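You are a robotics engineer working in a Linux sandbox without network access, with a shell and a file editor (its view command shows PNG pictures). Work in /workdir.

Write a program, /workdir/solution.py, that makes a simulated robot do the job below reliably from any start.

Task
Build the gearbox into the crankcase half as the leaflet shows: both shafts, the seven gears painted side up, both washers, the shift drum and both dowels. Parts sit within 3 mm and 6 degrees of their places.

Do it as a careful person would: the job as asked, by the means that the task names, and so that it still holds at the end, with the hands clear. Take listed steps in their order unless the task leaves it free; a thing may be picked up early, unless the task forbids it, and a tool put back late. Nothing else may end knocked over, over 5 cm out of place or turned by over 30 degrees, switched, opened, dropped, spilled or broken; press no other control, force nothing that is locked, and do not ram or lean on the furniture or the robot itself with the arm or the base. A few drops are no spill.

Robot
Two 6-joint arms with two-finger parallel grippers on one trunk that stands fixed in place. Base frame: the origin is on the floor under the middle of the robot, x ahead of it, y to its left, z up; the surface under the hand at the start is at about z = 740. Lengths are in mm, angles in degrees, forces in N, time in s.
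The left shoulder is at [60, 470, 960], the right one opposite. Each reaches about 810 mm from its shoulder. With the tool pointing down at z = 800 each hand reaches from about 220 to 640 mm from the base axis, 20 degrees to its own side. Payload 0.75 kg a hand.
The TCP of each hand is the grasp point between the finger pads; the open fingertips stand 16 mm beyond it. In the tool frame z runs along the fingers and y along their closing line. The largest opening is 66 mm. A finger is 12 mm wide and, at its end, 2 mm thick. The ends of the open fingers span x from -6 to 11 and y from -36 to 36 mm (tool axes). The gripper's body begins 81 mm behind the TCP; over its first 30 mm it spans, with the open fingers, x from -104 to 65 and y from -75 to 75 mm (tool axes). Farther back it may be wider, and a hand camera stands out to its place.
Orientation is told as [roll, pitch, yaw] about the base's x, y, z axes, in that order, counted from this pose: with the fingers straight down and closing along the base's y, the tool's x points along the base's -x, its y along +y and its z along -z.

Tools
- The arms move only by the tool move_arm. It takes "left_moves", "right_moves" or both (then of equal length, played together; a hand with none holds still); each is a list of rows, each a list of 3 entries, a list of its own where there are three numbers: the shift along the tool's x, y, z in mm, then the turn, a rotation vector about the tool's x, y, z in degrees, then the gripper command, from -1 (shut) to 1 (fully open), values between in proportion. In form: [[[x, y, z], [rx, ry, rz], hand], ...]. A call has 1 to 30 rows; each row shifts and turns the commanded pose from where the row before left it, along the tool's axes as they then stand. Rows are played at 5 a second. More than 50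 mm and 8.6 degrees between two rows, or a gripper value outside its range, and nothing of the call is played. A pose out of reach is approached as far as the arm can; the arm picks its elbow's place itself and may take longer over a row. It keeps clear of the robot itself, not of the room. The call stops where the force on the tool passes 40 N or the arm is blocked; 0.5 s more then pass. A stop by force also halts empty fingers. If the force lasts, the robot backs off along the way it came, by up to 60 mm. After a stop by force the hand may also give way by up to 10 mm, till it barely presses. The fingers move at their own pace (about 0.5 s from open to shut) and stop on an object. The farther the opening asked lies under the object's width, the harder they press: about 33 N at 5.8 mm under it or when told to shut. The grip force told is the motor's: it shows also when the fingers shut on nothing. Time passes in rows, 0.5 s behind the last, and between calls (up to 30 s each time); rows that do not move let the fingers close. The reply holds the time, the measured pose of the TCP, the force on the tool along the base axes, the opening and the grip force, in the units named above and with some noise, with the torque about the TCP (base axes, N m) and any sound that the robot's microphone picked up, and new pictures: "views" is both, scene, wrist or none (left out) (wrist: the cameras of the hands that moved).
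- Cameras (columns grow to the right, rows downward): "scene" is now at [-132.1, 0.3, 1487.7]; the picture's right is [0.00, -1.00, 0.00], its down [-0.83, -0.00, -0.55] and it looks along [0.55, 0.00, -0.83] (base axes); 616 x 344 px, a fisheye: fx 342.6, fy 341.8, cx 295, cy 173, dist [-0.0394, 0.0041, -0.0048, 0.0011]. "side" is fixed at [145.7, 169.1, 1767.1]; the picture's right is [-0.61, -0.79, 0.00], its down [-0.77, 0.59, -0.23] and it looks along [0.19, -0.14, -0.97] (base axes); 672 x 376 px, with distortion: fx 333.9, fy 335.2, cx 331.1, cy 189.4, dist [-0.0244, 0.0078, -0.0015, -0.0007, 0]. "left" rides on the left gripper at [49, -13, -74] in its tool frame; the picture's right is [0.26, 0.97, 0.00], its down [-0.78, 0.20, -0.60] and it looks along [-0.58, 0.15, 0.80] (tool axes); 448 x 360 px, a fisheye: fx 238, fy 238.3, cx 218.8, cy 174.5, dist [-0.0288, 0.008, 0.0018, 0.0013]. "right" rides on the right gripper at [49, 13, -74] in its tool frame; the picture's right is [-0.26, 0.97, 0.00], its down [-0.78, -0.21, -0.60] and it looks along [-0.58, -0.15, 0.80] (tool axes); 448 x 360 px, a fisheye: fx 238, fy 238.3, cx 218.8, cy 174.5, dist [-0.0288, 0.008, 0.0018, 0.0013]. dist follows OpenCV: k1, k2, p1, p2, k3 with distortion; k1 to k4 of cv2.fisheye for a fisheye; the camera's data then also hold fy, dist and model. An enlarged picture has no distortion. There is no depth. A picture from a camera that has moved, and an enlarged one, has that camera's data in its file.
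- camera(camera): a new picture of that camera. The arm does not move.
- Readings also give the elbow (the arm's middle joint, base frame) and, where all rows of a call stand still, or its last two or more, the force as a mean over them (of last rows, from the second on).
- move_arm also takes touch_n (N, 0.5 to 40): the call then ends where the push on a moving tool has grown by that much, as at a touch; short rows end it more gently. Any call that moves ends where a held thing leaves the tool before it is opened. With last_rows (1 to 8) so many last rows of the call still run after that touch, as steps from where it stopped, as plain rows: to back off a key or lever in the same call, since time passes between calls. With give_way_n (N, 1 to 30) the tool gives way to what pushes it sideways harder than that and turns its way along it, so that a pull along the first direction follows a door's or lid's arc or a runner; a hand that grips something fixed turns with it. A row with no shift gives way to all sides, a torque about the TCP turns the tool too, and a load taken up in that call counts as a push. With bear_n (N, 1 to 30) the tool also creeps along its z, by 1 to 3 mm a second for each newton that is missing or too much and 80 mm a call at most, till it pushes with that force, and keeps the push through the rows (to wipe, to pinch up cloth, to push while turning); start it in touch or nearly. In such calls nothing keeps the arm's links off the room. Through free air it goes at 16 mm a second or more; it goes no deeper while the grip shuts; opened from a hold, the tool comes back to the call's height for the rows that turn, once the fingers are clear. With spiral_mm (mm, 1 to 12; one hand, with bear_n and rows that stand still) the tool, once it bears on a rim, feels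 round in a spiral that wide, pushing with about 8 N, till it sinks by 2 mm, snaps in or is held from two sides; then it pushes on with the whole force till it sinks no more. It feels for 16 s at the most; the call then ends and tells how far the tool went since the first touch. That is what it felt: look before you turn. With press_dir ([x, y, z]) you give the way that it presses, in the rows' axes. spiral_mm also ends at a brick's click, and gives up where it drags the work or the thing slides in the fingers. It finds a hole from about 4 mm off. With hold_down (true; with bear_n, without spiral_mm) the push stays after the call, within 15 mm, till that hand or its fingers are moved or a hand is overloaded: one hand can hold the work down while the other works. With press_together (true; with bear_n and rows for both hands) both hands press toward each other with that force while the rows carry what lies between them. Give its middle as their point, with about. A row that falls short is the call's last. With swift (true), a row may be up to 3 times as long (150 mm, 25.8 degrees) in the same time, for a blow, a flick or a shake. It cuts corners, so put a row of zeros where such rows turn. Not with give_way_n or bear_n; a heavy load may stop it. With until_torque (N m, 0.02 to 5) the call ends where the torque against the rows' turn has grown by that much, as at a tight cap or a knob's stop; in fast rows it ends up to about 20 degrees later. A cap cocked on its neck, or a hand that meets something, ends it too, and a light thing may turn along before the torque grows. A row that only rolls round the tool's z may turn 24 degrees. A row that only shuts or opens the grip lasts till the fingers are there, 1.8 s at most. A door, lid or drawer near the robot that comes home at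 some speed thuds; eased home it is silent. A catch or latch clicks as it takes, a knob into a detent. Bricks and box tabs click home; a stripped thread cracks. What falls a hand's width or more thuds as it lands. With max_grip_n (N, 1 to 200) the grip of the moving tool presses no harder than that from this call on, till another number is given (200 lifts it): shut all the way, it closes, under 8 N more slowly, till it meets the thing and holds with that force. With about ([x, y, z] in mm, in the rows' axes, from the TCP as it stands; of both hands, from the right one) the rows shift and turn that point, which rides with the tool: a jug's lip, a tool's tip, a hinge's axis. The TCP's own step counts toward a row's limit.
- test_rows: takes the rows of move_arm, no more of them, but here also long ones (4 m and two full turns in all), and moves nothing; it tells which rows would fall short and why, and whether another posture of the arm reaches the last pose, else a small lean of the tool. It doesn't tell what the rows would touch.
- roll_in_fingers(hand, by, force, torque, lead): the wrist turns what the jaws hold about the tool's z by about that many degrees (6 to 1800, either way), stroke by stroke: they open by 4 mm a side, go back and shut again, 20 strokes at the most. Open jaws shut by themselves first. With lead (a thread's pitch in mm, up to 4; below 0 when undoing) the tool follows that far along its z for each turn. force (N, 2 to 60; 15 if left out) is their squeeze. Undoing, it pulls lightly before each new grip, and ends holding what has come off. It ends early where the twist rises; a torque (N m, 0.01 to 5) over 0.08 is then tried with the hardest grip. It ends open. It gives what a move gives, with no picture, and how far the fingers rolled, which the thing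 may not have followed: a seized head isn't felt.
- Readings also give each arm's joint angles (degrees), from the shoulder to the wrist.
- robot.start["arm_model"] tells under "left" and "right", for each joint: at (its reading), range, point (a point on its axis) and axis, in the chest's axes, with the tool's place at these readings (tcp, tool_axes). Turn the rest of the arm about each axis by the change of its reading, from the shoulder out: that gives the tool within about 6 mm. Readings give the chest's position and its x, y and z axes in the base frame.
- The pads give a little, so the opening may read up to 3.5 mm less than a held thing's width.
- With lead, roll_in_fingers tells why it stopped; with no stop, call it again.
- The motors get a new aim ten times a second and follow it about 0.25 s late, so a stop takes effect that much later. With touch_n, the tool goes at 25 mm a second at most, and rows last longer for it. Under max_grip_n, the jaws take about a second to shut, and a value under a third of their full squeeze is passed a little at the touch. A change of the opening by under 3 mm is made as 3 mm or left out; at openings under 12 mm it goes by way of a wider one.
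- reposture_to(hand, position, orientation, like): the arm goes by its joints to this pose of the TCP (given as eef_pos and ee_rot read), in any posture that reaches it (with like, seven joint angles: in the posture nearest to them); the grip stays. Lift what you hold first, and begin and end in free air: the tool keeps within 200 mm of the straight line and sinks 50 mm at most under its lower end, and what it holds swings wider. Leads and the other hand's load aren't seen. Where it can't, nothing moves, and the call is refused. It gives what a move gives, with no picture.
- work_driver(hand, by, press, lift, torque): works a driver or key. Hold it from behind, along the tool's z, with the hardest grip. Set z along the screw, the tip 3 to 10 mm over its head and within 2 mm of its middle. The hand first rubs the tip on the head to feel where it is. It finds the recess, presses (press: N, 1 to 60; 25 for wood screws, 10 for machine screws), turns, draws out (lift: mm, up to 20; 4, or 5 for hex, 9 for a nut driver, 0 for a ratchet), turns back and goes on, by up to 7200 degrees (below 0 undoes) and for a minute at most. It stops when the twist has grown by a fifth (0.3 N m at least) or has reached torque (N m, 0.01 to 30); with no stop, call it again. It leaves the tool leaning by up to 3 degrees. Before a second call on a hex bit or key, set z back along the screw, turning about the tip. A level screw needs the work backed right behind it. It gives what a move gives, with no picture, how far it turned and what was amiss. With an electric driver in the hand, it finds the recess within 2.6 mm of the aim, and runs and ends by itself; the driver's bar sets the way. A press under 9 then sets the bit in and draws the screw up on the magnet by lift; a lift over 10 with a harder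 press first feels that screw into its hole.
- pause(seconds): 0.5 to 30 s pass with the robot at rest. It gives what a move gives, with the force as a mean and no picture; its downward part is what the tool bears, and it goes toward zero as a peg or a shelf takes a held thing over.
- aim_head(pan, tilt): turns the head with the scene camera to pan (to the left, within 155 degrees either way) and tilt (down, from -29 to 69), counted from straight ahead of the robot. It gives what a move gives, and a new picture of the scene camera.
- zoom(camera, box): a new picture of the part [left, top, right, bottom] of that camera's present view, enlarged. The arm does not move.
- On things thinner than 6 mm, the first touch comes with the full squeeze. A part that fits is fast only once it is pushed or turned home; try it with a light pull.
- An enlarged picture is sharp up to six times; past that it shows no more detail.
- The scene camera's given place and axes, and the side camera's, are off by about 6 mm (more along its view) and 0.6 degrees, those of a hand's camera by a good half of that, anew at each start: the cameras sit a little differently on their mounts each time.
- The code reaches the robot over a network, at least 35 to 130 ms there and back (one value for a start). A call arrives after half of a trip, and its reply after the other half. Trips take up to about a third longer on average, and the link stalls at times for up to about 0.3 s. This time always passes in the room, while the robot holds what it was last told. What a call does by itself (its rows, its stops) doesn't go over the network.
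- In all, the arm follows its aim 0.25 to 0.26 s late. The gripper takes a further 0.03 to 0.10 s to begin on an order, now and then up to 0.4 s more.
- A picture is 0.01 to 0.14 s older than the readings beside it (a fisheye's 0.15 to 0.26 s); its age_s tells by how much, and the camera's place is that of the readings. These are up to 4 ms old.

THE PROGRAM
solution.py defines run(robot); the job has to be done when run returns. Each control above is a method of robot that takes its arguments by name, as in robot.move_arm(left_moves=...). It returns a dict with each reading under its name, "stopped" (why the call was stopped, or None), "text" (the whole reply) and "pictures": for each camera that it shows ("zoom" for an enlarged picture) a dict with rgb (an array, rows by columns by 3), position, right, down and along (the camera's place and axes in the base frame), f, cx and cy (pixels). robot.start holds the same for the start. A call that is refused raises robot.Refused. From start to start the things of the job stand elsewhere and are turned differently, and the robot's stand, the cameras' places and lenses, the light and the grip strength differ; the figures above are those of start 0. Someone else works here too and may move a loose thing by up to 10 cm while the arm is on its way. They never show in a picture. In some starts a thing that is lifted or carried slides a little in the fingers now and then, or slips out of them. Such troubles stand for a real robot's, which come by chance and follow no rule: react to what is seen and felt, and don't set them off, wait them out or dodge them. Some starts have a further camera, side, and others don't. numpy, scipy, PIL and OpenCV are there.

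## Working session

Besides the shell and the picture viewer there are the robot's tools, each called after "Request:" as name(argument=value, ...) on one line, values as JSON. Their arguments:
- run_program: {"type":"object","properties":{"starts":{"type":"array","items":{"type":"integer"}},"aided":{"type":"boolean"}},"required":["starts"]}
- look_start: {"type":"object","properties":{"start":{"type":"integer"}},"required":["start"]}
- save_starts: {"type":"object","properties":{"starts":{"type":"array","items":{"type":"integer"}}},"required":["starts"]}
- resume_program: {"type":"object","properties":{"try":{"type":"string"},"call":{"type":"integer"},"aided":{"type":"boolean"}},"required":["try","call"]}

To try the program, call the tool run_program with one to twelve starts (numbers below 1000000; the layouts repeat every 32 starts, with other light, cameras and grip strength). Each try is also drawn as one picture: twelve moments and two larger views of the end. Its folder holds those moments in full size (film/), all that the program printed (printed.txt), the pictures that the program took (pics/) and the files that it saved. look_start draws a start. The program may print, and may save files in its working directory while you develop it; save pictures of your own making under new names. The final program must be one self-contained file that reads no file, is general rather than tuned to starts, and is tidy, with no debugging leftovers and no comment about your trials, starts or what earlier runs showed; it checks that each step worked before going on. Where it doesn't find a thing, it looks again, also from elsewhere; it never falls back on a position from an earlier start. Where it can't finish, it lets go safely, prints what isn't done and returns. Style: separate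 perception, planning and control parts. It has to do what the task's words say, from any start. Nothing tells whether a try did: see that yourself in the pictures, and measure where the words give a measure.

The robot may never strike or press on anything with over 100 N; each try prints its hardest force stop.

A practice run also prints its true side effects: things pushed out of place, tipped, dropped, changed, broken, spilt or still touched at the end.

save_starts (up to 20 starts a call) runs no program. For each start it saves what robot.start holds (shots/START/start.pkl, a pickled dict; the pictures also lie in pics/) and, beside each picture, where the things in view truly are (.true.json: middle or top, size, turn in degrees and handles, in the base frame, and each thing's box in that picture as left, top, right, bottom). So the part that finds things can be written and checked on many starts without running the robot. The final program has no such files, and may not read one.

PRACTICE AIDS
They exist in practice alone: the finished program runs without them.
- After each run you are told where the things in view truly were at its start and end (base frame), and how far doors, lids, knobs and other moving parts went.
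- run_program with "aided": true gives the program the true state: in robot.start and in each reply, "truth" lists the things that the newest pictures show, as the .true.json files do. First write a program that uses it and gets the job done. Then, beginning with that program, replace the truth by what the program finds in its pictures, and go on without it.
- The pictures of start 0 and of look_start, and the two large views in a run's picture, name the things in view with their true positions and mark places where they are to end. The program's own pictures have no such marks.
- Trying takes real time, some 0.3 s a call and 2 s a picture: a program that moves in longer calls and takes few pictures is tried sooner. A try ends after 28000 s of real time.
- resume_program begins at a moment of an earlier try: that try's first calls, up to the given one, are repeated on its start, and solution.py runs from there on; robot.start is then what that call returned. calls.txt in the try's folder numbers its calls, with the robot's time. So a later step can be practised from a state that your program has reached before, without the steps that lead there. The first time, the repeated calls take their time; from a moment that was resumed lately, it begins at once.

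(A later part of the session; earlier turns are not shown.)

```bash
cd /workdir; cat src/30_perception.py src/32_partfit.py
```

```text
# ======================================================================================
# Perception
# ======================================================================================

def sample(image, pixels):
    """The image's values at these (column, row) places, interpolated."""
    flat = pixels.reshape(-1, 2).astype(np.float32)
    padded = np.vstack([flat, np.zeros((1024 - len(flat) % 1024, 2), np.float32)]).reshape(-1, 1024, 2)
    values = cv2.remap(image, padded, None, cv2.INTER_LINEAR, borderMode=cv2.BORDER_CONSTANT)
    return values.reshape((-1,) + image.shape[2:])[:len(flat)].reshape(pixels.shape[:-1] + image.shape[2:])


def stated_pose(picture):
    """The camera's pose in the base frame, as the robot states it."""
    u, _, vt = np.linalg.svd(np.column_stack([picture["right"], picture["down"], picture["along"]]))
    return Pose(picture["position"], u @ vt)


def edge_strength(slope, contrast):
    """How much of a change of colour goes the expected way."""
    signed = np.maximum(*((slope * contrast[..., k, :]).sum(-1) for k in (0, 1)))
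    return np.where(contrast.any((-2, -1)), signed, norm(slope, axis=-1))


class View:
    """A picture, plain (fisheye) or enlarged (no distortion), and the pose it was taken from."""

    def __init__(self, picture, pose, balance=1.0, blockers=()):
        self.rgb = (picture["rgb"] * balance).astype(np.float32)
        self.hsv = cv2.cvtColor(cv2.GaussianBlur(self.rgb, (0, 0), 0.6), cv2.COLOR_RGB2HSV)
        self.rgb *= 170 / max(np.percentile(self.rgb[::4, ::4].mean(2), 97), 90)
        self.pose = pose
        self.blockers = list(blockers)
        self.focal = np.array([picture["f"], picture.get("fy", picture["f"])])
        self.centre = np.array([picture["cx"], picture["cy"]])
        self.fisheye = picture["dist"] if picture.get("model") == "fisheye" else None
        self.size = np.array(self.rgb.shape[1::-1])
        self.slopes, self.tints = {}, {}

    def stretch(self, angle):
        return np.polyval([*self.fisheye[::-1], 1], angle * angle)

    def pixels(self, local):
        """Where points in the camera's own frame appear."""
        if self.fisheye is None:
            return local[..., :2] / np.maximum(local[..., 2:], 1e-3) * self.focal + self.centre
        off_axis = np.hypot(local[..., 0], local[..., 1]) + 1e-9
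        angle = np.arctan2(off_axis, local[..., 2])
        return local[..., :2] * (angle * self.stretch(angle) / off_axis)[..., None] * self.focal + self.centre

    def project(self, points):
        return self.pixels(self.pose.local(points))

    def rays(self, pixels):
        flat = (np.asarray(pixels, float) - self.centre) / self.focal
        if self.fisheye is None:
            return unit(np.concatenate([flat, np.ones_like(flat[..., :1])], -1)) @ self.pose.R.T
        angle = bent = norm(flat, axis=-1, keepdims=True)
        for _ in range(8):
            angle = bent / self.stretch(angle)
        return np.concatenate([unit(flat) * np.sin(angle), np.cos(angle)], -1) @ self.pose.R.T

    def on_level(self, pixels, z):
        rays = self.rays(pixels)
        return self.pose.p + rays * ((z - self.pose.p[2]) / rays[..., 2])[..., None]

    def framed(self, points, border=4):
        local = self.pose.local(points)
        pixels = self.pixels(local)
        inside = ((pixels > border) & (pixels < self.size - 1 - border)).all(-1)
        return inside & (local[..., 2] > 0.55 * norm(local, axis=-1))

    def sees(self, points):
        seen = self.framed(points)
        for blocker in self.blockers:
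            seen[seen] = ~blocker.hides(points[seen], self.pose.p)
        return seen

    def scale(self, point):
        """Pixels a millimetre at this point."""
        return self.focal[0] / norm(point - self.pose.p)

    def normals(self, edges):
        """Where the edge points appear, and the direction across each edge in the picture."""
        pixels = self.project(edges.points)
        tangent = self.project(edges.points + edges.tangents * 0.1) - pixels
        across = self.project(edges.points + edges.across * 0.1) - pixels
        normal = unit(tangent[:, ::-1] * [-1, 1])
        return pixels, normal * np.where((normal * across).sum(1) < 0, -1, 1)[:, None]

    def edge_offsets(self, pixels, normal, contrast, reach):
        """How far along its normal each edge lies from where it is expected, and whether it shows."""
        steps = np.arange(-reach - 1.5, reach + 1.6, 0.5)
        line = pixels[:, None] + normal[:, None] * steps[:, None]
        sideways = (normal[:, ::-1] * [-1, 1])[:, None]
        colours = sum(sample(self.rgb, line + sideways * k) for k in (-1, 0, 1)) / 3
        slope = gaussian_filter1d(colours, 1.3, axis=1, order=1) * 2 / math.sqrt(3)
        strength = edge_strength(slope, contrast[:, None])
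        inner = strength[:, 1:-1]
        peaks = (inner > strength[:, :-2]) & (inner >= strength[:, 2:])
        merit = np.where(peaks, np.minimum(inner, 20) * np.exp(-0.7 * (steps[1:-1] / reach) ** 2), 0)
        best, rows = merit.argmax(1) + 1, np.arange(len(pixels))
        before, top, after = (strength[rows, best + k] for k in (-1, 0, 1))
        offsets = steps[best] + 0.25 * (before - after) / np.minimum(before - 2 * top + after, -1e-6)
        return offsets, (merit.max(1) > 0) & (top > 3.5) & (np.abs(offsets) <= reach)

    def tint(self, colours):
        """A picture that is 1 where one of these colours shows, else 0."""
        if colours not in self.tints:
            self.tints[colours] = np.any([colour.shows(self.hsv) for colour in colours], 0).astype(np.float32)
        return self.tints[colours]

    def agreement(self, pixels, normal, contrast, blur):
        """From 0 to 1, how well the picture shows edges with these normals at these places."""
        if blur not in self.slopes:
            smooth = cv2.GaussianBlur(self.rgb, (0, 0), blur)
            slopes = [cv2.Sobel(smooth, cv2.CV_32F, dx, 1 - dx) for dx in (1, 0)]
            total = np.sqrt(sum(s * s for s in slopes).sum(2, keepdims=True)) + 45 / blur
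            self.slopes[blur] = [s / total for s in slopes]
        slope = sum(sample(s, pixels) * normal[..., k:k + 1] for k, s in enumerate(self.slopes[blur]))
        return np.maximum(edge_strength(slope, unit(contrast)), 0) ** 2


@dataclass
class Fit:
    """A pose that was fitted to pictures, and how many of the expected edge points agree."""
    pose: Pose
    information: np.ndarray
    matched: int
    expected: int

    @property
    def share(self):
        return self.matched / (self.expected + 8)

    @property
    def evidence(self):
        return self.matched - 0.3 * (self.expected - self.matched)


def stiffness(*spreads):
    return np.diag(1 / np.square(np.array(spreads, float)))


def align(views, outline, guess, prior, reaches):
    """Moves a thing from the guessed pose till its edges meet those in the pictures.

    outline(view, pose) gives the thing's edges that the view can see. prior is the information
    matrix of the guess, and reaches are the search widths of the rounds, in pixels."""
    pose, information, matched, expected = guess, np.zeros((6, 6)), 0, 0
    for reach in reaches:
        rows, misses, expected = [np.zeros((0, 6))], [np.zeros(0)], 0
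        for view in views:
            edges = outline(view, pose)
            if len(edges) < 3:
                continue
            coarseness = np.clip(view.scale(pose.p if norm(pose.p - view.pose.p) > 1 else CASE_MIDDLE) / 2.5, 1, 2)
            pixels, normal = view.normals(edges)
            offsets, found = view.edge_offsets(pixels, normal, edges.contrast, reach * coarseness)
            gain = np.column_stack([((view.project(edges.points + step) - pixels) * normal).sum(1) / 0.05
                                    for step in np.eye(3) * 0.05])
            rows.append(np.hstack([gain, np.cross(edges.points - pose.p, gain) * RAD])[found] / coarseness)
            misses.append(offsets[found] / coarseness)
            expected += len(edges)
        rows, misses = np.vstack(rows), np.concatenate(misses)
        change, pull = np.zeros(6), prior @ pose.change_to(guess)
        for width in (0.8, 0.6, 0.4, 0.4, 0.4):
            weights = 2.5 / (1 + ((misses - rows @ change) / (reach * width)) ** 2) ** 2
            information = rows.T @ (rows * weights[:, None])
            change = np.linalg.solve(information + prior, rows.T @ (weights * misses) + pull)
        pose = pose.nudged(change)
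        matched = int((np.abs(misses - rows @ change) < 0.8).sum())
    return Fit(pose, information, matched, expected)


def distinct_best(scores, places, spacing, count):
    """Indices of the best scores whose places lie at least `spacing` apart."""
    chosen, scores = [], np.array(scores, float)
    while len(chosen) < count and np.isfinite(scores.max(initial=-np.inf)):
        chosen.append(scores.argmax())
        scores[norm(places - places[chosen[-1]], axis=1) < spacing] = -np.inf
    return chosen


def locate_camera(views, prior, reaches=(5, 3, 2, 2)):
    """The true pose of the camera that took these views, from the crankcase's edges in them."""
    camera = views[0].pose
    edges = Edges.join([CASE_EDGES])
    seen = {id(view): edges[view.sees(edges.points)].placed(Pose(-camera.p)) for view in views}
    fit = align(views, lambda view, pose: seen[id(view)].placed(pose), Pose(camera.p), prior, reaches)
    fit.pose = Pose(camera.p) @ fit.pose.inverse() @ camera
    return fit


def box_round(view, points, least):
    """A square of the picture, within its frame, that holds these points."""
    pixels = view.project(points)
    low, high = pixels.min(0), pixels.max(0)
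    half = min(max((high - low).max() / 2 + 6, least), view.size.min() / 2 - 1)
    middle = np.clip((low + high) / 2, half, view.size - 1 - half)
    return [int(v) for v in (*(middle - half), *(middle + half))]


def white_balance(view):
    """The gains of red, green and blue that give the crankcase's floor its usual grey."""
    floor = grid([-45, -30, 30, 45], [-60, -40, -20, 0], [CASE_FLOOR_Z])
    floor = floor[view.sees(floor)]
    if len(floor) < 4:
        return np.ones(3)
    colours = sample(cv2.blur(view.rgb, (3, 3)), view.project(floor)) + 1
    return np.array([1.05, 1, 0.95]) / np.median(colours / colours[:, 1:2], 0)


def search_camera(view, prior):
    """Like locate_camera, for a camera that may be turned by several degrees."""
    camera = view.pose
    edges = CASE_EDGES[view.sees(CASE_EDGES.points)][::2]
    if len(edges) < 20:
        return Fit(camera, np.zeros((6, 6)), 0, 0)
    turns = grid(np.arange(-8, 8.1, 0.8), np.arange(-8, 8.1, 0.8), np.arange(-8, 8.1, 2))
    matrices = Rotation.from_rotvec(turns, degrees=True).as_matrix()
    pixels = view.pixels(camera.local(edges.points) @ matrices)
    scores = view.agreement(pixels, view.normals(edges)[1], edges.contrast, 1.5).sum(1)
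    fits = []
    for k in distinct_best(scores, turns[:, :2], 1.5, 4):
        view.pose = Pose(camera.p, camera.R @ matrices[k])
        for reaches in ((8, 6, 4), (4, 3, 2, 2)):
            fit = locate_camera([view], prior, reaches)
            view.pose = fit.pose
        fits.append(fit)
    view.pose = camera
    return max(fits, key=lambda fit: fit.matched)


def find_case(view):
    """The bench frame in the base frame, from a view whose pose is given in the base frame."""
    step, camera = 2.5, view.pose
    xs, ys = np.arange(150, 900, step), np.arange(-600, 600, step)
    pixels = view.project(grid(xs, ys, [RIM_Z])).reshape(len(xs), len(ys), 2)
    plan = cv2.GaussianBlur(sample(view.rgb.mean(2), pixels), (0, 0), 1.2)
    slopes = np.stack([cv2.Sobel(plan, cv2.CV_32F, k, 1 - k) for k in (0, 1)])
    slopes /= norm(slopes, axis=0) + 40
    rim = CASE_EDGES[CASE_EDGES.points[:, 2] > RIM_Z - 1]
    scores, places = [], []
    for yaw in range(0, 360, 4):
        edges = rim.placed(Pose(R=about_z(yaw)))
        kernels = np.zeros((2, 121, 121), np.float32)
        i, j = np.round(edges.points[:, :2] / step).astype(int).T + 60
        kernels[:, i, j] = (edges.across[:, :2] * np.sign(edges.contrast[:, 0, :1])).T
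        score = sum(cv2.filter2D(s, -1, k, borderType=cv2.BORDER_CONSTANT) for s, k in zip(slopes, kernels))
        i, j = np.unravel_index(score.argmax(), score.shape)
        scores.append(score[i, j])
        places.append((xs[i], ys[j], yaw))
    fits = []
    for k in distinct_best(scores, np.array(places), 6, 6):
        guess = Pose((*places[k][:2], 0), about_z(places[k][2]))
        fits.append(align([view], lambda v, pose: CASE_EDGES.placed(pose), guess,
                          stiffness(30, 30, 0.01, 0.001, 0.001, 5), (4, 3, 2, 1.5, 1.5)))
    return max(fits, key=lambda fit: fit.matched)


class ArmModel:
    """Where an arm's tool and camera truly are for given joint readings.

    It learns 17 numbers from pictures of the crankcase: the joints' offsets, the place and lean
    of the arm's foot, and the camera's seat on the gripper."""
    PRIOR = stiffness(*[2.5] * 6, 15, 15, 4, 0.3, 0.3, 4, 4, 4, 0.4, 0.4, 0.4)
    SCATTER = np.array([0.35, 0.35, 0.35, 0.08, 0.08, 0.08])

    def __init__(self, hand, base, mount):
        self.hand, self.stated_mount = hand, mount
        self.stated_foot = base @ Pose(shoulder(hand))
        self.sightings = []
        self.fingers = Pose()
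        self.covariance = np.linalg.inv(self.PRIOR)
        self.adopt(np.zeros(17))

    def adopt(self, numbers):
        self.numbers, self.offsets = numbers, numbers[:6]
        self.foot = self.stated_foot.nudged(np.append(numbers[6:11], 0))
        self.base = self.foot @ Pose(-shoulder(self.hand))
        self.mount = self.stated_mount.nudged(numbers[11:])

    def gripper(self, q):
        return self.base @ forward(self.hand, q + self.offsets)[0]

    def tool(self, q):
        return self.gripper(q) @ self.fingers

    def camera(self, q):
        return self.gripper(q) @ self.mount

    def joints(self, tool):
        q = inverse(self.hand, self.base.inverse() @ tool @ self.fingers.inverse())
        return None if q is None else q - self.offsets

    def jacobian(self, q, point):
        """How a point that rides with the tool moves and turns for a degree of each joint."""
        _, axes, pivots = forward(self.hand, q + self.offsets)
        axes = axes @ self.base.R.T
        return np.hstack([np.cross(axes, point - self.base.apply(pivots)) * RAD, axes]).T

    def sensitivity(self, q):
        tool = self.gripper(q)
        eye = tool.apply(self.mount.p)
        level = np.eye(3)[:2]
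        lean = np.hstack([np.cross(level, eye - self.foot.p) * RAD, level]).T
        return np.hstack([self.jacobian(q, eye), np.eye(6)[:, :3], lean, np.kron(np.eye(2), tool.R)])

    def doubt(self, q):
        """Covariance of the camera's predicted pose."""
        H = self.sensitivity(q)
        return H @ self.covariance @ H.T + np.diag(self.SCATTER**2) * 4

    def learn(self, q, fit):
        """Takes in a sighting. Those from postures near the newest one count most."""
        self.sightings.append((q, fit))
        weights = []
        for q_then, seen in self.sightings:
            scatter = np.diag((self.SCATTER * min(1, 0.2 + np.abs(q_then - q).max() / 12)) ** 2)
            weights.append(np.linalg.solve(np.eye(6) + seen.information @ scatter, seen.information))
        for _ in range(3 if len(self.sightings) < 12 else 1):
            normal, pull = self.PRIOR.copy(), -self.PRIOR @ self.numbers
            for (q_then, seen), weight in zip(self.sightings, weights):
                H, miss = self.sensitivity(q_then), self.camera(q_then).change_to(seen.pose)
                if len(self.sightings) >= 12 and q_then is not q:
                    weight = weight / (1 + miss @ weight @ miss / 60)
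                normal += H.T @ weight @ H
                pull += H.T @ weight @ miss
            self.covariance = np.linalg.inv(normal)
            self.adopt(self.numbers + self.covariance @ pull)


def visible_edges(shape, view, pose):
    edges = shape.edges(pose.local(view.pose.p), view.scale(pose.p)).placed(pose)
    return edges[view.sees(edges.points)]


def part_prior(pose, pivot, axes, shifts, tilts):
    """Information about a part's pose: spreads along and about these axes, round a pivot."""
    lever = pivot - pose.p
    carry = np.eye(6)
    carry[:3, 3:] = np.cross(np.eye(3), lever).T * RAD
    own = np.kron(np.eye(2), axes.T) @ carry
    spin = np.concatenate([np.zeros(3), pose.axis])
    return own.T @ stiffness(*shifts, *tilts) @ own + np.outer(spin, spin) * 4


def fit_part(views, shape, guess, prior, reaches=(4, 3, 2, 1.5, 1.5)):
    return align(views, lambda view, pose: visible_edges(shape, view, pose), guess, prior, reaches)


def likely_poses(view, shape, poses, spacing, count):
    """Those of these poses, which must differ little as seen from the camera, that look best."""
    places, turns = np.array([pose.p for pose in poses]), np.array([pose.R for pose in poses])
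    centre = poses[norm(places - places.mean(0), axis=1).argmin()]
    edges = shape.edges(centre.local(view.pose.p), view.scale(centre.p))
    normal = view.normals(edges.placed(centre))[1]
    points = edges.points @ turns.transpose(0, 2, 1) + places[:, None]
    blur = float(np.clip(round(view.scale(centre.p) * spacing * 0.7), 1, 9))
    seen = view.sees(centre.apply(edges.points))
    scores = (view.agreement(view.project(points), normal, edges.contrast, blur) * seen).sum(1)
    ends = np.hstack([places, places + turns[:, :, 2] * shape.length])
    return [poses[k] for k in distinct_best(scores, ends, 3 * spacing, count)]


def measure_resting(views, shape, guess, span):
    """The pose of a part that rests within `span` of the guess, at about its height and tilt."""
    tilt, lift = (0.3, 0.5) if abs(guess.axis[2]) > 0.999 else (1.5, 1.0) if shape.length > 50 else (4, 1.0)
    spacing = max(0.7, span / 16)
    shifts = np.arange(-round(span / spacing), round(span / spacing) + 1) * spacing
    poses = [guess.shifted(shift) for shift in grid(shifts, shifts, [0])]
    fits = []
    for pose in likely_poses(views[0], shape, poses, spacing, 3):
        prior = part_prior(pose, pose.apply(shape.middle), np.eye(3), (5, 5, lift), (tilt, tilt, 5))
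        fits.append(fit_part(views, shape, pose, prior))
    return max(fits, key=lambda fit: fit.share)


def measure_seated(views, shape, seat):
    """The pose of a part in or on this seat. It may have stuck on its way down."""
    fits = []
    poses = [seat.pose.raised(height) for height in np.arange(-2, seat.depth + 3)]
    for pose in [seat.pose] + likely_poses(views[0], shape, poses, 1.0, 2):
        prior = part_prior(pose, pose.p, np.eye(3), (0.7, 0.7, 2), (1, 1, 5))
        fits.append(fit_part(views, shape, pose, prior))
    return max(fits, key=lambda fit: fit.share + 0.1 * (fit is fits[0]))


def slid_poses(view, shape, tool, guess, slack, swings=(0,)):
    """The likely poses of a held part that may have slid by the slack and turned by one of the swings."""
    steps, grip = np.linspace(-1, 1, 11), Pose(tool.apply(PINCH), tool.R)
    lever = max(shape.length / 2, shape.radius)
    changes = grid(steps * slack, [0], steps * slack, steps[::2] * min(slack / lever / RAD, 6))
    held, likely = grip.inverse() @ guess, [guess]
    for swung in swings:
        poses = [grip @ Pose(change[:3], about_y(swung + change[3])) @ held for change in changes]
        likely += likely_poses(view, shape, poses, slack / 5, 3 if swung == 0 else 1)
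    return likely


def measure_held(view, shape, tool, guess, starts):
    """The pose of a part between the fingers, fitted from these starts. The nearer the guess, the likelier."""
    def merit(fit):
        moved = norm(fit.pose.apply(shape.hull) - guess.apply(shape.hull), axis=1).max()
        return fit.evidence - min(8, (moved / 2) ** 2) - angle_between(fit.pose.axis, guess.axis) / 4

    priors = [part_prior(pose, tool.apply(PINCH), tool.R, (2, 0.8, 2), (0.5, 3, 0.5)) for pose in starts]
    return max((fit_part([view], shape, pose, prior) for pose, prior in zip(starts, priors)), key=merit)
```

```bash
cd /workdir; cat src/34_finder.py src/40_planning.py
```

```text
@dataclass
class Sighting:
    """A pose in which a view seems to show a part. The merit runs from 0 to 1."""
    pose: Pose
    merit: float


def leanings(tilts, step):
    """Turns of a part whose axis leans by each of these angles, in directions all round."""
    return [about_z(way) @ about_y(tilt) for tilt in tilts for way in range(0, 360 if tilt % 180 else 1, step)]


UPRIGHT = leanings([0], 1)


def unusual_turns(shape):
    """Groups of the turns other than upright in which a part may come to rest."""
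    if shape is WASHER:
        return [leanings([17, 30], 40)]
    if shape.length < shape.radius * 2:
        return [leanings([15, 30], 40)]
    return [leanings([90], 15), leanings([18], 40)]


def lowered(relief, shape, R, places):
    """Where a part with this turn comes to rest when its middle is lowered over these places.

    Also tells whether it would stay so: one that leans must be propped up beyond its middle."""
    hull = (shape.hull - shape.middle) @ R.T
    hull = hull[np.argsort(hull[:, 2])]
    underside = hull[np.unique(np.round(hull[:, :2] / 5) @ [1, 1000], return_index=True)[1]]
    points = places[:, None] * [1, 1, 0] + underside
    heights = (relief.height(points, -2) - underside[:, 2]).max(1)
    steady = np.ones(len(places), bool)
    if 0.3 < abs(R[2, 2]) < 0.99:
        beyond = underside[:, :2] @ underside[0, :2] < 0
        steady = (relief.height(points[:, beyond], 3) - underside[beyond, 2]).max(1) > heights - 2.5
    return places * [1, 1, 0] + UP * heights[:, None] - R @ shape.middle, steady


def sweep(view, relief, shape, R, places, spacing):
    """The part's origins, with this turn, over places near one another, and how well the view shows each."""
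    origins, steady = lowered(relief, shape, R, places)
    origins = origins[steady]
    if len(origins) == 0:
        return origins, np.zeros(0)
    middle = Pose(np.median(origins, 0), R)
    eye, tint = middle.local(view.pose.p), view.tint(shape.colours)

    def share(points):
        return sample(tint, view.project(origins[:, None] + points @ R.T)).sum(1) / max(len(points), 1)

    scores = share(shape.marks_seen(eye))
    origins, scores = origins[scores > 0.4], scores[scores > 0.4]
    edges = shape.edges(eye) if len(origins) else []
    if len(edges) < 3:
        return origins[:0], scores[:0]
    edges = edges[::max(1, len(edges) // 45)]
    normal = view.normals(edges.placed(middle))[1]
    blur = int(np.clip(round(view.scale(middle.p) * spacing * 0.5), 1, 5))
    agreement = view.agreement(view.project(origins[:, None] + edges.points @ R.T), normal, edges.contrast, blur)
    return origins, (scores - 0.7 * share(shape.halo(edges, eye))) * agreement.mean(1)


def candidates(view, relief, shape, turns, places, spacing):
    """The few poses in which the view most likely shows the part, resting over one of these places."""
    height = (shape.marks @ turns[0][2]).mean() - (shape.hull @ turns[0][2]).min()
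    spots = places * [1, 1, 0] + UP * (relief.height(places, -2) + height)[:, None]
    spots = spots[view.framed(spots)]
    if len(spots) == 0:
        return []
    window = int(2.4 * norm(shape.marks[:, :2], axis=1).max() * view.scale(spots.mean(0))) + 1
    filled = sample(cv2.blur(view.tint(shape.colours), (window, window)), view.project(spots))
    spots = spots[filled > (0.2 if shape.bore else 0.45)]
    spots = spots[view.sees(spots + UP * shape.length / 5)]
    cell_of = np.floor(spots[:, :2] / 50) @ [1, 1000]
    scores, poses = [], []
    for cell in np.unique(cell_of):
        for R in turns:
            origins, score = sweep(view, relief, shape, R, spots[cell_of == cell], spacing)
            for k in distinct_best(score, origins, 6, 2):
                scores.append(score[k])
                poses.append(Pose(origins[k], R))
    ends = np.array([[*pose.p, *pose.along(max(shape.length, 20))] for pose in poses])
    return [poses[k] for k in distinct_best(scores, ends, 7, 4)]


def sharpened(view, relief, shape, pose):
    """The best pose near this one, for a long part that lies or leans."""
    places = pose.apply(shape.middle) + grid(range(-5, 6), range(-5, 6), [0])
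    level, best = unit(np.cross(UP, pose.axis)), (0, pose)
    for yaw, tilt in grid([-6, -3, 0, 3, 6], [0]) if abs(pose.axis[2]) < 0.2 else grid([-15, 0, 15], [-4, 0, 4]):
        R = about_z(yaw) @ turn(level * tilt) @ pose.R
        origins, scores = sweep(view, relief, shape, R, places, 1)
        if scores.max(initial=0) > best[0]:
            best = (scores.max(), Pose(origins[scores.argmax()], R))
    return best[1]


def fit_resting(view, relief, shape, pose):
    """Fits the part to the view, keeping it on what it rests on."""
    lean = 0.3 if abs(pose.axis[2]) > 0.999 else 6
    if lean > 1 and shape.length > 50:
        pose, lean = sharpened(view, relief, shape, pose), 1.5
    for reaches in ((5, 4, 3), (2, 1.5, 1.5)):
        prior = part_prior(pose, pose.apply(shape.middle), np.eye(3), (5, 5, 1), (lean, lean, 6))
        fit = fit_part([view], shape, pose, prior, reaches)
        middle = fit.pose.apply(shape.middle)
        sink = lowered(relief, shape, fit.pose.R, middle[None])[0][0, 2] - fit.pose.p[2]
        pose = fit.pose.shifted((middle - view.pose.p) * np.clip(sink, -4, 4) / (middle - view.pose.p)[2])
    fit.pose = pose
    return fit


def likeness(view, shape, pose):
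    """From 0 to 1, how much of the part's edges and colour the view shows in this pose."""
    def share(points):
        points = pose.apply(points)
        tints = sample(view.tint(shape.colours), view.project(points[view.sees(points)]))
        return tints.sum() / (len(tints) + 0.1)

    eye = pose.local(view.pose.p)
    outline, edges = shape.edges(eye), visible_edges(shape, view, pose)
    if len(edges) < 3:
        return 0.0
    pixels, normal = view.normals(edges)
    coarseness = max(1, view.scale(pose.p) / 2.5)
    near = pixels + normal * (np.array([-0.7, 0, 0.7]) * coarseness)[:, None, None]
    agreement = view.agreement(near, normal, edges.contrast, min(2, round(coarseness))).max(0)
    shown = np.clip((agreement - 0.1) / 0.25, 0, 1).sum() / (0.3 * len(edges) + 0.7 * len(outline) + 10)
    colour = share(shape.marks_seen(eye)) - 0.7 * share(shape.halo(outline, eye))
    return shown * np.clip(colour / 0.7, 0, 1)


def sightings(views, relief, shape, turns, places, spacing):
    """Where the views seem to show a part with one of these turns, resting over one of these places."""
    found = []
    for view in views:
        for pose in candidates(view, relief, shape, turns, places, spacing):
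            fit = fit_resting(view, relief, shape, pose)
            if lowered(relief, shape, fit.pose.R, fit.pose.apply(shape.middle)[None])[1][0]:
                handicap = 0.03 * (turns is not UPRIGHT) + (fit.pose.apply(shape.hull)[:, 2].min() - MAT_Z) / 1000
                found.append(Sighting(fit.pose, math.sqrt(fit.share * likeness(view, shape, fit.pose)) - handicap))
    return found


def sightings_in(views, shape, seats):
    """How well the views show a part in each of these seats."""
    found = []
    for view in views:
        for seat in seats:
            if view.framed(seat.pose.apply(shape.middle)):
                fit = measure_resting([view], shape, seat.pose, 3)
                found.append(Sighting(seat.pose, math.sqrt(fit.share * likeness(view, shape, fit.pose))))
    return found


LEAST_MERIT = {WASHER: 0.58, DOWEL: 0.48, DRUM: 0.36, GEARS["white"]: 0.66}


def identify(views, bench, parts, shape, wanted, tumbled):
    """The poses in which the views, all from one place, show parts of this shape, the best first.

    The known parts are left out. wanted(places) tells which places to try. Most parts are
    looked for upright only, unless they may have tumbled."""
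    spacing = 1.0 if shape is DOWEL else 3.0 if shape.length > 50 else 2.0
    relief, eye = bench.with_parts(parts), views[0].pose.p
    places = grid(np.arange(*MAT[:2], spacing), np.arange(*MAT[2:], spacing), [0])
    places = places[wanted(places) & (relief.height(places, 2) == bench.height(places, 2))]
    holes = [hole for hole in RACK_HOLES.get(shape, []) if relief.height(hole.pose.p, 2) <= RACK_Z + 0.1]
    found = sightings_in(views, shape, holes)
    groups = [] if shape in (MAIN_SHAFT, COUNTERSHAFT) and not tumbled else [UPRIGHT]
    for turns in groups + (unusual_turns(shape) if tumbled or shape in (WASHER, DRUM) else []):
        found += sightings(views, relief, shape, turns, places, spacing)
    poses = []
    for sighting in sorted(found, key=lambda sighting: -sighting.merit):
        ray = sighting.pose.apply(shape.middle) - eye
        apart = all(norm(np.cross(ray, unit(pose.apply(shape.middle) - eye))) > shape.radius * 1.3 for pose in poses)
        trace("    sighting", round(sighting.merit, 2), sighting.pose.p, sighting.pose.axis) if sighting.merit > 0.3 and apart else None
        if sighting.merit > LEAST_MERIT.get(shape, 0.55) and apart:
            poses.append(sighting.pose)
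    return poses


def find_leaflet(view):
    """The middle of the leaflet's foot, with x across the foot and away from the robot."""
    left, right = np.array([(0, LEAFLET_WIDTH / 2, 3), (0, -LEAFLET_WIDTH / 2, 3)])
    sides = [Edges.line(end, end + LEAFLET_SLOPE * 0.7, unit(end), -BRIGHTER, 12) for end in (left, right)]
    edges = Edges.join([Edges.line(left, right, -unit(LEAFLET_SLOPE), -BRIGHTER, 30), *sides])
    places = grid(np.arange(70, 330, 5), np.arange(-200, 200, 5), [MAT_Z])
    best = (-1, None)
    for yaw in range(-24, 25, 2):
        turned = edges.placed(Pose(R=about_z(yaw)))
        normal = view.normals(turned.placed(Pose(places.mean(0))))[1]
        scores = view.agreement(view.project(places[:, None] + turned.points), normal, edges.contrast, 1).mean(1)
        if scores.max() > best[0]:
            best = (scores.max(), Pose(places[scores.argmax()], about_z(yaw)))

    def outline(_, pose):
        placed = edges.placed(pose)
        return placed[view.sees(placed.points)]

    return align([view], outline, best[1], stiffness(10, 10, 0.01, 0.001, 0.001, 3), (2, 1.5))
# ======================================================================================
# Planning
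# ======================================================================================

HOVER = 40.0
TRAVEL_Z = 845.0  # above any loose part
CARRY_Z = 815.0  # above the small ones and the crankcase
STEEPEST = 2.0
PARKED = np.array([-15.0, -28.0, 120.0, 0.0, 88.0, 0.0])
TILTS = (0, 7, -7, 14, -14, 20, -20, 26, -26, 32, -32, 38, 44, -40, 50, -48, 56, -56)
CROWDING = {0: 6.0, 1.5: 2.0, 3: 0.8, 6: 0.25, 10: 0.08, 18: 0.0}  # cost of each clearance


@dataclass
class Grasp:
    """A way to hold a part: its pose in the tool's frame, its width there, and how bad it is."""
    shape: Shape
    held: Pose
    width: float
    cost: float = 0.0


@dataclass
class Stance:
    """A pose of the tool at a part, the opening to come or go with, and how bad they are."""
    model: ArmModel
    grasp: Grasp
    tool: Pose
    opening: float
    cost: float


@dataclass
class Carry:
    """A plan to take a part up and to leave it in a seat."""
    take: Stance
    leave: Stance
    seat: Seat

    @property
    def cost(self):
        return self.take.grasp.cost + self.take.cost + self.leave.cost


def cost_of(option):
    return option.cost if option else np.inf


def in_hand(height, tilt):
    """A part's pose in the tool's frame, pinched at this height with the tool at this tilt to it."""
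    R = tool_turn(0, tilt).T
    return Pose(PINCH - R[:, 2] * height, R)


def tip_depth(tilt):
    """How far the lowest corner of a fingertip lies under the pinch."""
    return (FINGERTIP - PINCH[2]) * math.cos(tilt * RAD) + 5.8 * abs(math.sin(tilt * RAD))


def grasps(shape):
    for tilt in TILTS + ((90, -90) if shape.length > 50 else ()):
        for rank, (height, width) in enumerate(shape.grips):
            held = in_hand(max(height, tip_depth(tilt) + (0.0 if shape is WASHER else 1.2)), tilt)
            if shape is WASHER:
                held = held.shifted([np.clip(tilt / 5, -3, 3), 0, 0])
            if not shape.contains(held.local(HOUSING_POINTS), 6).any():
                yield Grasp(shape, held, width, 0.2 * rank + (tilt / 20) ** 2 * (shape is WASHER))


def gripper_clearance(relief, tool, width):
    points = gripper_points(width)
    return relief.clearance(tool.apply(points), np.clip((FINGERTIP - 6 - points[:, 2]) / 40, 0, 1))


def strain(q):
    """A cost that grows towards the joints' limits."""
    room = np.minimum(q - JOINT_LOW, JOINT_HIGH - q)
    stretched = max(0, 52 - q[2]) / 22
    return float((np.maximum(0, 1 - room / 14) ** 2).sum() * 0.6 + stretched**2 + (q[3] / 90) ** 2 + (q[5] / 300) ** 2)


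def best_stance(model, relief, pose, grasp, rise, gaps, near=None):
    """The best way for an arm to be at a part that has this pose and is held like this.

    The tool must also reach `rise` higher. gaps are the openings to try, on each side.
    near is a pose of the tool that it should not turn far from."""
    level = np.cross(UP, pose.axis)
    level = pose.R.T @ (level if norm(level) > 0.05 else [0, 1, 0])
    closing = grasp.held.R[1]
    pose = pose @ Pose(R=about_z((math.atan2(level[1], level[0]) - math.atan2(closing[1], closing[0])) / RAD))
    options = []
    for spin in range(0, 360, 10):
        tool = pose @ Pose(R=about_z(spin)) @ grasp.held.inverse()
        lean, roll = math.acos(np.clip(-tool.axis[2], -1, 1)) / RAD, abs(tool.R[2, 1])
        if lean > 63 or roll > 0.35:
            continue
        postures = [model.joints(tool.raised(height)) for height in (0, rise)]
        if all(within_limits(q, 2) for q in postures):
            detour = min(1, norm(near.change_to(tool)[3:]) / 30) if near else 0
            options.append((np.mean([strain(q) for q in postures]) + 8 * roll + (lean / 34) ** 2 + detour, spin, tool))
    best = None
    for cost, _, tool in sorted(options):
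        for rank, gap in enumerate(gaps):
            if cost + 0.4 * rank < cost_of(best):
                opening = min(OPEN, grasp.width + 2 * gap)
                total = cost + 0.4 * rank + CROWDING.get(gripper_clearance(relief, tool, opening), np.inf)
                if total < cost_of(best):
                    best = Stance(model, grasp, tool, opening, total)
    return best


def height_over_pinch(pose, grasp):
    """How far a part that has this pose and is held like this stands above the pinch."""
    return max(0, pose.apply(grasp.shape.hull)[:, 2].max() - pose.apply(grasp.held.local(PINCH))[2])


def pick_stance(model, relief, pose, grasp, near=None):
    """Like best_stance, for taking a part up. A washer on the mat needs level fingertips."""
    stance = best_stance(model, relief, pose, grasp, height_over_pinch(pose, grasp) + HOVER, (7, 3.5), near)
    if stance and grasp.shape is WASHER and pose.p[2] < MAT_Z + 2:
        stance.cost += (angle_between(stance.tool.axis, -UP) / 5) ** 2
    return stance


def seat_stance(model, relief, seat, grasp, near=None):
    """Like best_stance, for leaving a part in a seat.

    A gear or washer may be let go of on its way down the shaft, and a washer may go on at a slant."""
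    drops = [drop for drop in (0, 4, 10, 20, 35, 50) if drop == 0 or seat.carrier and drop <= seat.depth - 10]
    slants = (0, 7, -7, 14, -14) if grasp.shape is WASHER else (0,)
    best = None
    for extra, drop, slant in sorted((d / 20 + (s / 12) ** 2, d, s) for d in drops for s in slants):
        if extra < cost_of(best):
            slanted = Grasp(grasp.shape, Pose(grasp.held.p, about_y(slant) @ grasp.held.R), grasp.width)
            stance = best_stance(model, relief, seat.pose.raised(drop), slanted, seat.depth - drop + 25, (3,), near)
            if cost_of(stance) + extra < cost_of(best):
                best = Stance(model, grasp, stance.tool, stance.opening, stance.cost + extra)
    return best


def ranked(stances):
    return sorted(filter(None, stances), key=lambda stance: stance.cost + stance.grasp.cost)


def cheapest(stances, complete, limit=np.inf):
    """The cheapest carry, under a limit, that complete(stance) makes of one of these ranked stances."""
    best = None
    for stance in stances:
        if stance.cost + stance.grasp.cost < min(limit, cost_of(best)):
            carry = complete(stance)
            if carry.take and carry.leave and carry.cost < min(limit, cost_of(best)):
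                best = carry
    return best


def spare_seats(relief, shape, pose):
    """Free places where a part that has this pose can be put down, the nearest to the case first."""
    lying = abs(pose.axis[2]) < 0.5
    if shape.length > 50 and not lying:
        return [hole for hole in RACK_HOLES[shape] if relief.height(hole.pose.p, 6) <= RACK_Z + 0.1]
    room = 22 + (shape.length / 2 if lying else shape.radius)
    places = grid(np.arange(MAT[0] + room + 10, 200, 30), np.arange(-300, MAT[3] - room - 10, 35), [MAT_Z])
    around = np.vstack([circle(24) * radius for radius in np.arange(0, room - 5, 12)])
    places = places[(relief.height(places[:, None] + around, 10) <= MAT_Z).all(1)]
    seats = []
    for place in sorted(places, key=lambda place: norm(place - CASE_MIDDLE)):
        for R in leanings([90], 45) if lying else UPRIGHT:
            origin = place - R @ shape.middle * [1, 1, 0] - UP * (shape.hull @ R[2]).min()
            seats.append(Seat(Pose(origin, R), origin[2]))
    return seats


def plan_carry(models, relief, shape, pose, seat):
    """The next carry on a part's way to its seat: straight there, or to where another grasp can take over."""
    options = [(model, grasp) for model in models for grasp in grasps(shape)]
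    leaves = ranked(seat_stance(model, relief, seat, grasp) for model, grasp in options)

    def onward(start, limit):
        return cheapest(leaves, lambda s: Carry(pick_stance(s.model, relief, start, s.grasp), s, seat), limit)

    best = onward(pose, np.inf)
    if not leaves or cost_of(best) < leaves[0].cost + 2.5:
        return best
    takes = ranked(pick_stance(model, relief, pose, grasp) for model, grasp in options)
    total = cost_of(best) - 1.5
    for spare in spare_seats(relief, shape, pose) if takes else []:
        if total < takes[0].cost + leaves[0].cost + 0.8:
            break
        second = onward(spare.pose, min(total - takes[0].cost, leaves[0].cost + 4))
        first = second and cheapest(takes, lambda s: Carry(s, seat_stance(s.model, relief, spare, s.grasp), spare),
                                    min(total - second.cost, takes[0].cost + 4))
        if first:
            best, total = first, first.cost + second.cost
    return best


def straight(model, start, end, step=20.0):
    """Postures along a straight line of the tool, without the first; None if one is out of reach."""
    change = start.change_to(end)
    count = int(max(norm(change[:3]) / step, norm(change[3:]) / 5)) + 1
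    postures = [model.joints(start.towards(end, (k + 1) / count)) for k in range(count)]
    return postures if all(within_limits(q, -4) for q in postures) else None


def lifted(model, tool, level):
    """The tool's pose at a height of at least `level`, drawn in as far as reach demands."""
    inward = unit((model.foot.p - tool.p) * [1, 1, 0])
    for retreat in range(0, 130, 10):
        pose = tool.raised(max(0, level - tool.p[2])).shifted(inward * retreat)
        if within_limits(model.joints(pose), -4):
            return pose
    return None


def route(model, relief, q_start, q_end, points, loaded):
    """Postures that take the tool up, across and down, clear of everything; None if there are none.

    points are those of the gripper and of what it holds, in the tool's frame. A loaded hand
    stays as low as it can, so that nothing falls far."""
    def least_height(pose):
        placed = pose.apply(points)
        floor = np.maximum(relief.height(placed, 18) + 18, CARRY_Z if loaded else TRAVEL_Z)
        return pose.p[2] + (floor - placed[:, 2]).max()

    count = int(np.abs((q_end - q_start) * [1, 1, 1, 0.4, 0.4, 0.25]).max() / 1.5) + 2
    way = [model.tool(q) for q in np.linspace(q_start, q_end, count)]
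    start, end = way[0], way[-1]
    places = np.array([pose.p[:2] for pose in way])
    ramps = norm(places[:, None] - places, axis=2) * STEEPEST
    heights = np.array([pose.p[2] for pose in way])
    if loaded:
        heights[1:-1] = 0
    across = way
    for _ in range(5):
        heights = (np.maximum(heights, [least_height(pose) for pose in across]) - ramps).max(1)
        across = [lifted(model, pose.raised(min(0, z - pose.p[2])), z) for pose, z in zip(way, heights)]
        if None in across:
            return None
        if all(pose.p[2] > least_height(pose) - 1 for pose in across):
            up, down = straight(model, start, across[0], 30), straight(model, end, across[-1], 30)
            if up is None or down is None:
                return None
            postures = [q_start, *up, *(model.joints(pose) for pose in across), *down[::-1], q_end]
            return thinned(postures)[1:]
    return None


def thinned(postures):
    """These postures without those that lie on the way between the others anyhow."""
    offsets = (np.array(postures) - postures[0]) * [1, 1, 1, 0.4, 0.4, 0.15]
    shares = np.clip(offsets @ offsets[-1] / (offsets[-1] @ offsets[-1] + 1e-9), 0, 1)
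    strays = norm(offsets - shares[:, None] * offsets[-1], axis=1)
    worst = int(strays.argmax())
    if strays[worst] < 0.25:
        return [postures[0], postures[-1]]
    return thinned(postures[:worst + 1])[:-1] + thinned(postures[worst:])


def viewpoints(model, relief, target, distance, seed):
    """Postures from which the hand's camera sees the target from about this far, with their slant."""
    rng, points = np.random.default_rng(seed), gripper_points(OPEN)[::7]
    for _ in range(500):
        gaze = unit(circle(360)[rng.integers(360)] * rng.uniform(0, 1) - UP)
        R = swing(-UP, gaze) @ about_z(rng.uniform(0, 360)) @ FINGERS_DOWN @ about_y(rng.uniform(5, 20))
        tool = Pose(target - gaze * distance * rng.uniform(0.8, 1.2) - R @ model.mount.p, R)
        q = model.joints(tool)
        if within_limits(q, 5) and abs(q[3]) < 70:
            placed = tool.apply(points)
            if (placed[:, 2] - 40 > relief.height(placed, 18)).all():
                yield q, angle_between(gaze, -UP)


def survey_posture(model, relief, q_now):
    """The posture near at hand from which a picture of the crankcase tells most about the arm."""
    def gain(q):
        H = model.sensitivity(q) / model.SCATTER[:, None]
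        return np.linalg.slogdet(np.eye(6) + H @ model.covariance @ H.T)[1] - np.abs(q - q_now).max() / 200

    postures = [q for q, _ in viewpoints(model, relief, CASE_MIDDLE, 260, len(model.sightings))]
    return max((q for q in postures if model.tool(q).p[2] > 925), key=gain)


def lookout(model, relief, target, distance, seed=0):
    """The best posture for a look down on the target, and its cost."""
    options = [((slant / 20) ** 2 + strain(q), q) for q, slant in viewpoints(model, relief, target, distance, seed)]
    return min(options, key=lambda option: option[0], default=(np.inf, None))
```

```bash
cd /workdir; cat src/50_control.py
```

```text
# ======================================================================================
# Control
# ======================================================================================

class Trouble(Exception):
    """A step did not work out."""


class Halted(Trouble):
    """The robot ended a move before its last row."""


class Lost(Trouble):
    """The part is not where it should be."""


class Hopeless(Trouble):
    """Another try would change nothing."""


class Arm:
    """One arm. It brings the true tool where it is wanted, though the joints are soft and stick.

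    A joint rests at its command less a lead: its sag, its friction against the way it moves,
    and a bias, which is measured in free air."""
    SAG = np.array([0, 1.1, 0.57, 3.3, 2.5, 0])
    FRICTION = np.array([0.14, 0.42, 0.24, 0.12, 0.15, 0.16])
    FRICTION_BY_LOAD = np.array([0, 0.45, 0, 0, 0, 0])

    def __init__(self, robot, hand):
        self.robot, self.hand = robot, hand
        self.take(robot.start)
        self.command, self.bias, self.side = self.q, np.zeros(6), np.zeros(6)
        self.opening = OPEN
        self.held_width, self.payload = None, 0.0
        self.balance = np.ones(3)
        self.stated_mount = self.reading.inverse() @ stated_pose(robot.start["pictures"][hand])
        self.model = ArmModel(hand, Pose(), self.stated_mount)

    def take(self, reply):
        R = Rotation.from_euler("xyz", reply[self.hand + "_ee_rot"], degrees=True).as_matrix()
        self.reading = Pose(reply[self.hand + "_eef_pos"], R @ FINGERS_DOWN)
        self.q = inverse(self.hand, self.reading)
        self.angles = list(reply[self.hand + "_joint angles"])
        self.width = reply[self.hand + "_width"]
        self.force = np.array(reply[self.hand + "_wrist_force"])

    @property
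    def tool(self):
        return self.model.tool(self.q)

    def lead(self, q, side):
        tool, axes, pivots = forward(self.hand, q)
        load = np.zeros(6)
        for place, weight, borne_by in [(pivots[2], 1.0, 2), (pivots[4], 1.0, 4), (tool.along(-90), 1.2, 6)]:
            load[:borne_by] += weight / 1000 * (np.cross(UP, place - pivots) * axes).sum(1)[:borne_by]
        burden = self.payload * (np.cross(UP, tool.p - pivots) * axes).sum(1) * RAD / JOINT_STIFFNESS
        return self.bias - self.SAG * load - burden + side * (self.FRICTION + self.FRICTION_BY_LOAD * np.abs(load))

    def anchor(self):
        """Makes the present pose the commanded one, for where the robot has chosen its own."""
        self.take(self.robot.pause(seconds=0.5))
        turn_angles = Rotation.from_matrix(self.reading.R @ FINGERS_DOWN).as_euler("xyz", degrees=True)
        self.command, self.side, self.bias = self.q, np.zeros(6), np.zeros(6)
        try:
            self.take(self.robot.reposture_to(hand=self.hand, position=self.reading.p.tolist(),
                                              orientation=turn_angles.tolist(), like=self.angles))
        except self.robot.Refused:
            pass

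    def play_rows(self, steps, **options):
        grip = float(np.clip(2 * self.opening / OPEN - 1, -1, 1))
        rows = [[step.p.tolist(), turn_vector(step.R).tolist(), grip] for step in steps]
        reply = self.robot.move_arm(**{self.hand + "_moves": rows}, **options)
        self.take(reply)
        return reply

    def check_hold(self):
        if self.held_width is not None and self.width < min(self.held_width - 5, self.held_width / 2):
            self.held_width, self.payload = None, 0.0
            raise Lost("it left the fingers")

    def send(self, commands, **options):
        """Commands these postures, one row each."""
        for first in range(0, len(commands), 30):
            batch = commands[first:first + 30]
            poses = [forward(self.hand, q)[0] for q in [self.command] + batch]
            reply = self.play_rows([a.inverse() @ b for a, b in zip(poses, poses[1:])], **options)
            self.command = batch[-1]
            if reply["stopped"] or "out of reach" in reply["text"]:
                self.anchor()
                self.check_hold()
                raise Halted(reply["stopped"] or "a pose was out of reach")
            self.check_hold()

    def rows_between(self, start, end, pace):
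        """Postures from one to another that lie near enough together to be rows."""
        count = 1
        while True:
            postures = np.linspace(start, end, count + 1)
            poses = [forward(self.hand, q)[0] for q in postures]
            steps = np.array([a.change_to(b) for a, b in zip(poses, poses[1:])])
            excess = max(norm(steps[:, :3], axis=1).max() / pace, norm(steps[:, 3:], axis=1).max() / 8)
            if excess <= 1:
                return list(postures[1:])
            count = max(count + 1, int(count * excess))

    def follow(self, postures, pace=40.0, still=0, push=None):
        """Goes through these postures. Without a push on the commands it is taken to be in free air."""
        commands, before = [self.command], self.q
        extra = np.zeros(6) if push is None else push
        if np.abs(postures[-1] - self.q).max() > 15:
            self.bias *= 0.3
        for q in postures:
            side = np.clip((q - before) / 0.04, -1, 1)
            if abs(side[1] - self.side[1]) > 0.7 and abs(side[1]) == 1:
                commands += self.rows_between(commands[-1], before + self.lead(before, side) + extra, 40)
            commands += self.rows_between(commands[-1], q + self.lead(q, side) + extra, pace)
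            before, self.side = q, side
        self.send(commands[1:] + commands[-1:] * still)
        if push is None:
            self.bias += 0.55 * np.abs(self.side) * np.clip(before - self.q, -1, 1)

    def correction(self, aim, point, height_matters, leeway, trifle=0.0):
        """The joints' change that brings a point of the tool to where the aim has it.

        A turn within the leeway is left. The shoulder sticks most, so it is not raised by a
        trifle; the other joints make up for it."""
        tool = self.tool
        miss = np.concatenate([aim.apply(point) - tool.apply(point), turn_vector(aim.R @ tool.R.T)])
        miss[3:] *= np.clip(1 - leeway / (norm(miss[3:]) + 1e-6), 0, 1)
        weights = np.array([10, 10, height_matters, 2.5, 2.5, 1.0])
        J = self.model.jacobian(self.q, tool.apply(point)) * weights[:, None]
        damping = np.full(6, 0.3)
        move = np.linalg.solve(J.T @ J + np.diag(damping), J.T @ (miss * weights))
        if -trifle < move[1] < trifle / 3:
            damping[1] = 1e6
            move = np.linalg.solve(J.T @ J + np.diag(damping), J.T @ (miss * weights))
        return move

    def miss(self, aim, point):
        return aim.apply(point) - self.tool.apply(point)

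    def settle(self, aim, point, sideways, height, rounds=5):
        """Brings a point of the tool to where the aim has it, in free air."""
        for _ in range(rounds):
            miss = self.miss(aim, point)
            if norm(miss[:2]) < sideways and abs(miss[2]) < height and angle_between(aim.axis, self.tool.axis) < 1.0:
                break
            self.follow([self.q + self.correction(aim, point, 1.5 / height, 0.4, 0.4)], pace=25)

    def slide(self, aim, point, step, force, near=0.7, play=0.0):
        """Takes a point of the tool straight up or down till it is near the aim, a step at a time.

        A sideways miss within the play is left, so that a hole or a shaft can guide the part.
        It gives up where it is stuck and pushes with this force. Returns the height that is left."""
        way, push, stuck = np.sign(self.miss(aim, point)[2]), 0.0, 0
        for _ in range(60):
            miss = self.miss(aim, point)
            left, pressure = way * miss[2], -way * (self.force[2] + self.payload)
            if left < near or (stuck > 1 and pressure > force) or pressure > force + 8 or stuck > 7:
                break
            rise = self.model.jacobian(self.q, self.tool.apply(point))[2]
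            yielding = (rise**2 / JOINT_STIFFNESS).sum()
            stride = min(left, step, yielding * (4 if pressure > force - 2 else 16))
            excused = miss * [1, 1, 0] * min(1, play / (norm(miss[:2]) + 1e-6))
            goal = aim.raised(-way * (left - stride)).shifted(-excused)
            self.follow([self.q + self.correction(goal, point, 6, 1.2)], 8, push=way * push * rise / JOINT_STIFFNESS)
            lag = stride - (left - way * self.miss(aim, point)[2])
            stuck = stuck + 1 if lag > 0.6 * stride else 0
            push = max(-1.0, push + 0.6 * lag / yielding + 0.8 * (stuck > 1))
        return way * self.miss(aim, point)[2]

    def feel_in(self, width, force):
        """Lets the robot bear down and feel round for a hole."""
        reply = self.play_rows([Pose()], bear_n=force, spiral_mm=width, press_dir=(-UP @ self.tool.R).tolist())
        trace("felt", self.tool.p, [line for line in reply["text"].split("\n") if not line.startswith(("left", "right", "chest", "head"))])
        self.anchor()
        trace("anchored", self.tool.p)
        self.check_hold()

    def ease(self):
        """Takes the push off."""
        self.follow([self.q], push=np.zeros(6))

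    def go_straight(self, goal, pace=25.0):
        postures = straight(self.model, self.tool, goal, 12)
        if postures is None:
            raise Trouble("the way is out of reach")
        self.follow(postures, pace)

    def rise(self, height):
        self.go_straight(lifted(self.model, self.tool, self.tool.p[2] + height) or self.tool)

    def grip(self, opening, force=200):
        self.opening, self.held_width, self.payload = opening, None, 0.0
        self.send([self.command] * 2, max_grip_n=force)

    def picture(self, box=None):
        """A view from the hand's camera, placed by the arm's model."""
        if box is None:
            picture = self.robot.camera(camera=self.hand)["pictures"][self.hand]
        else:
            picture = self.robot.zoom(camera=self.hand, box=box)["pictures"]["zoom"]
        self.reading = stated_pose(picture) @ self.stated_mount.inverse()
        self.q = inverse(self.hand, self.reading)
        return View(picture, self.model.camera(self.q), self.balance)
```

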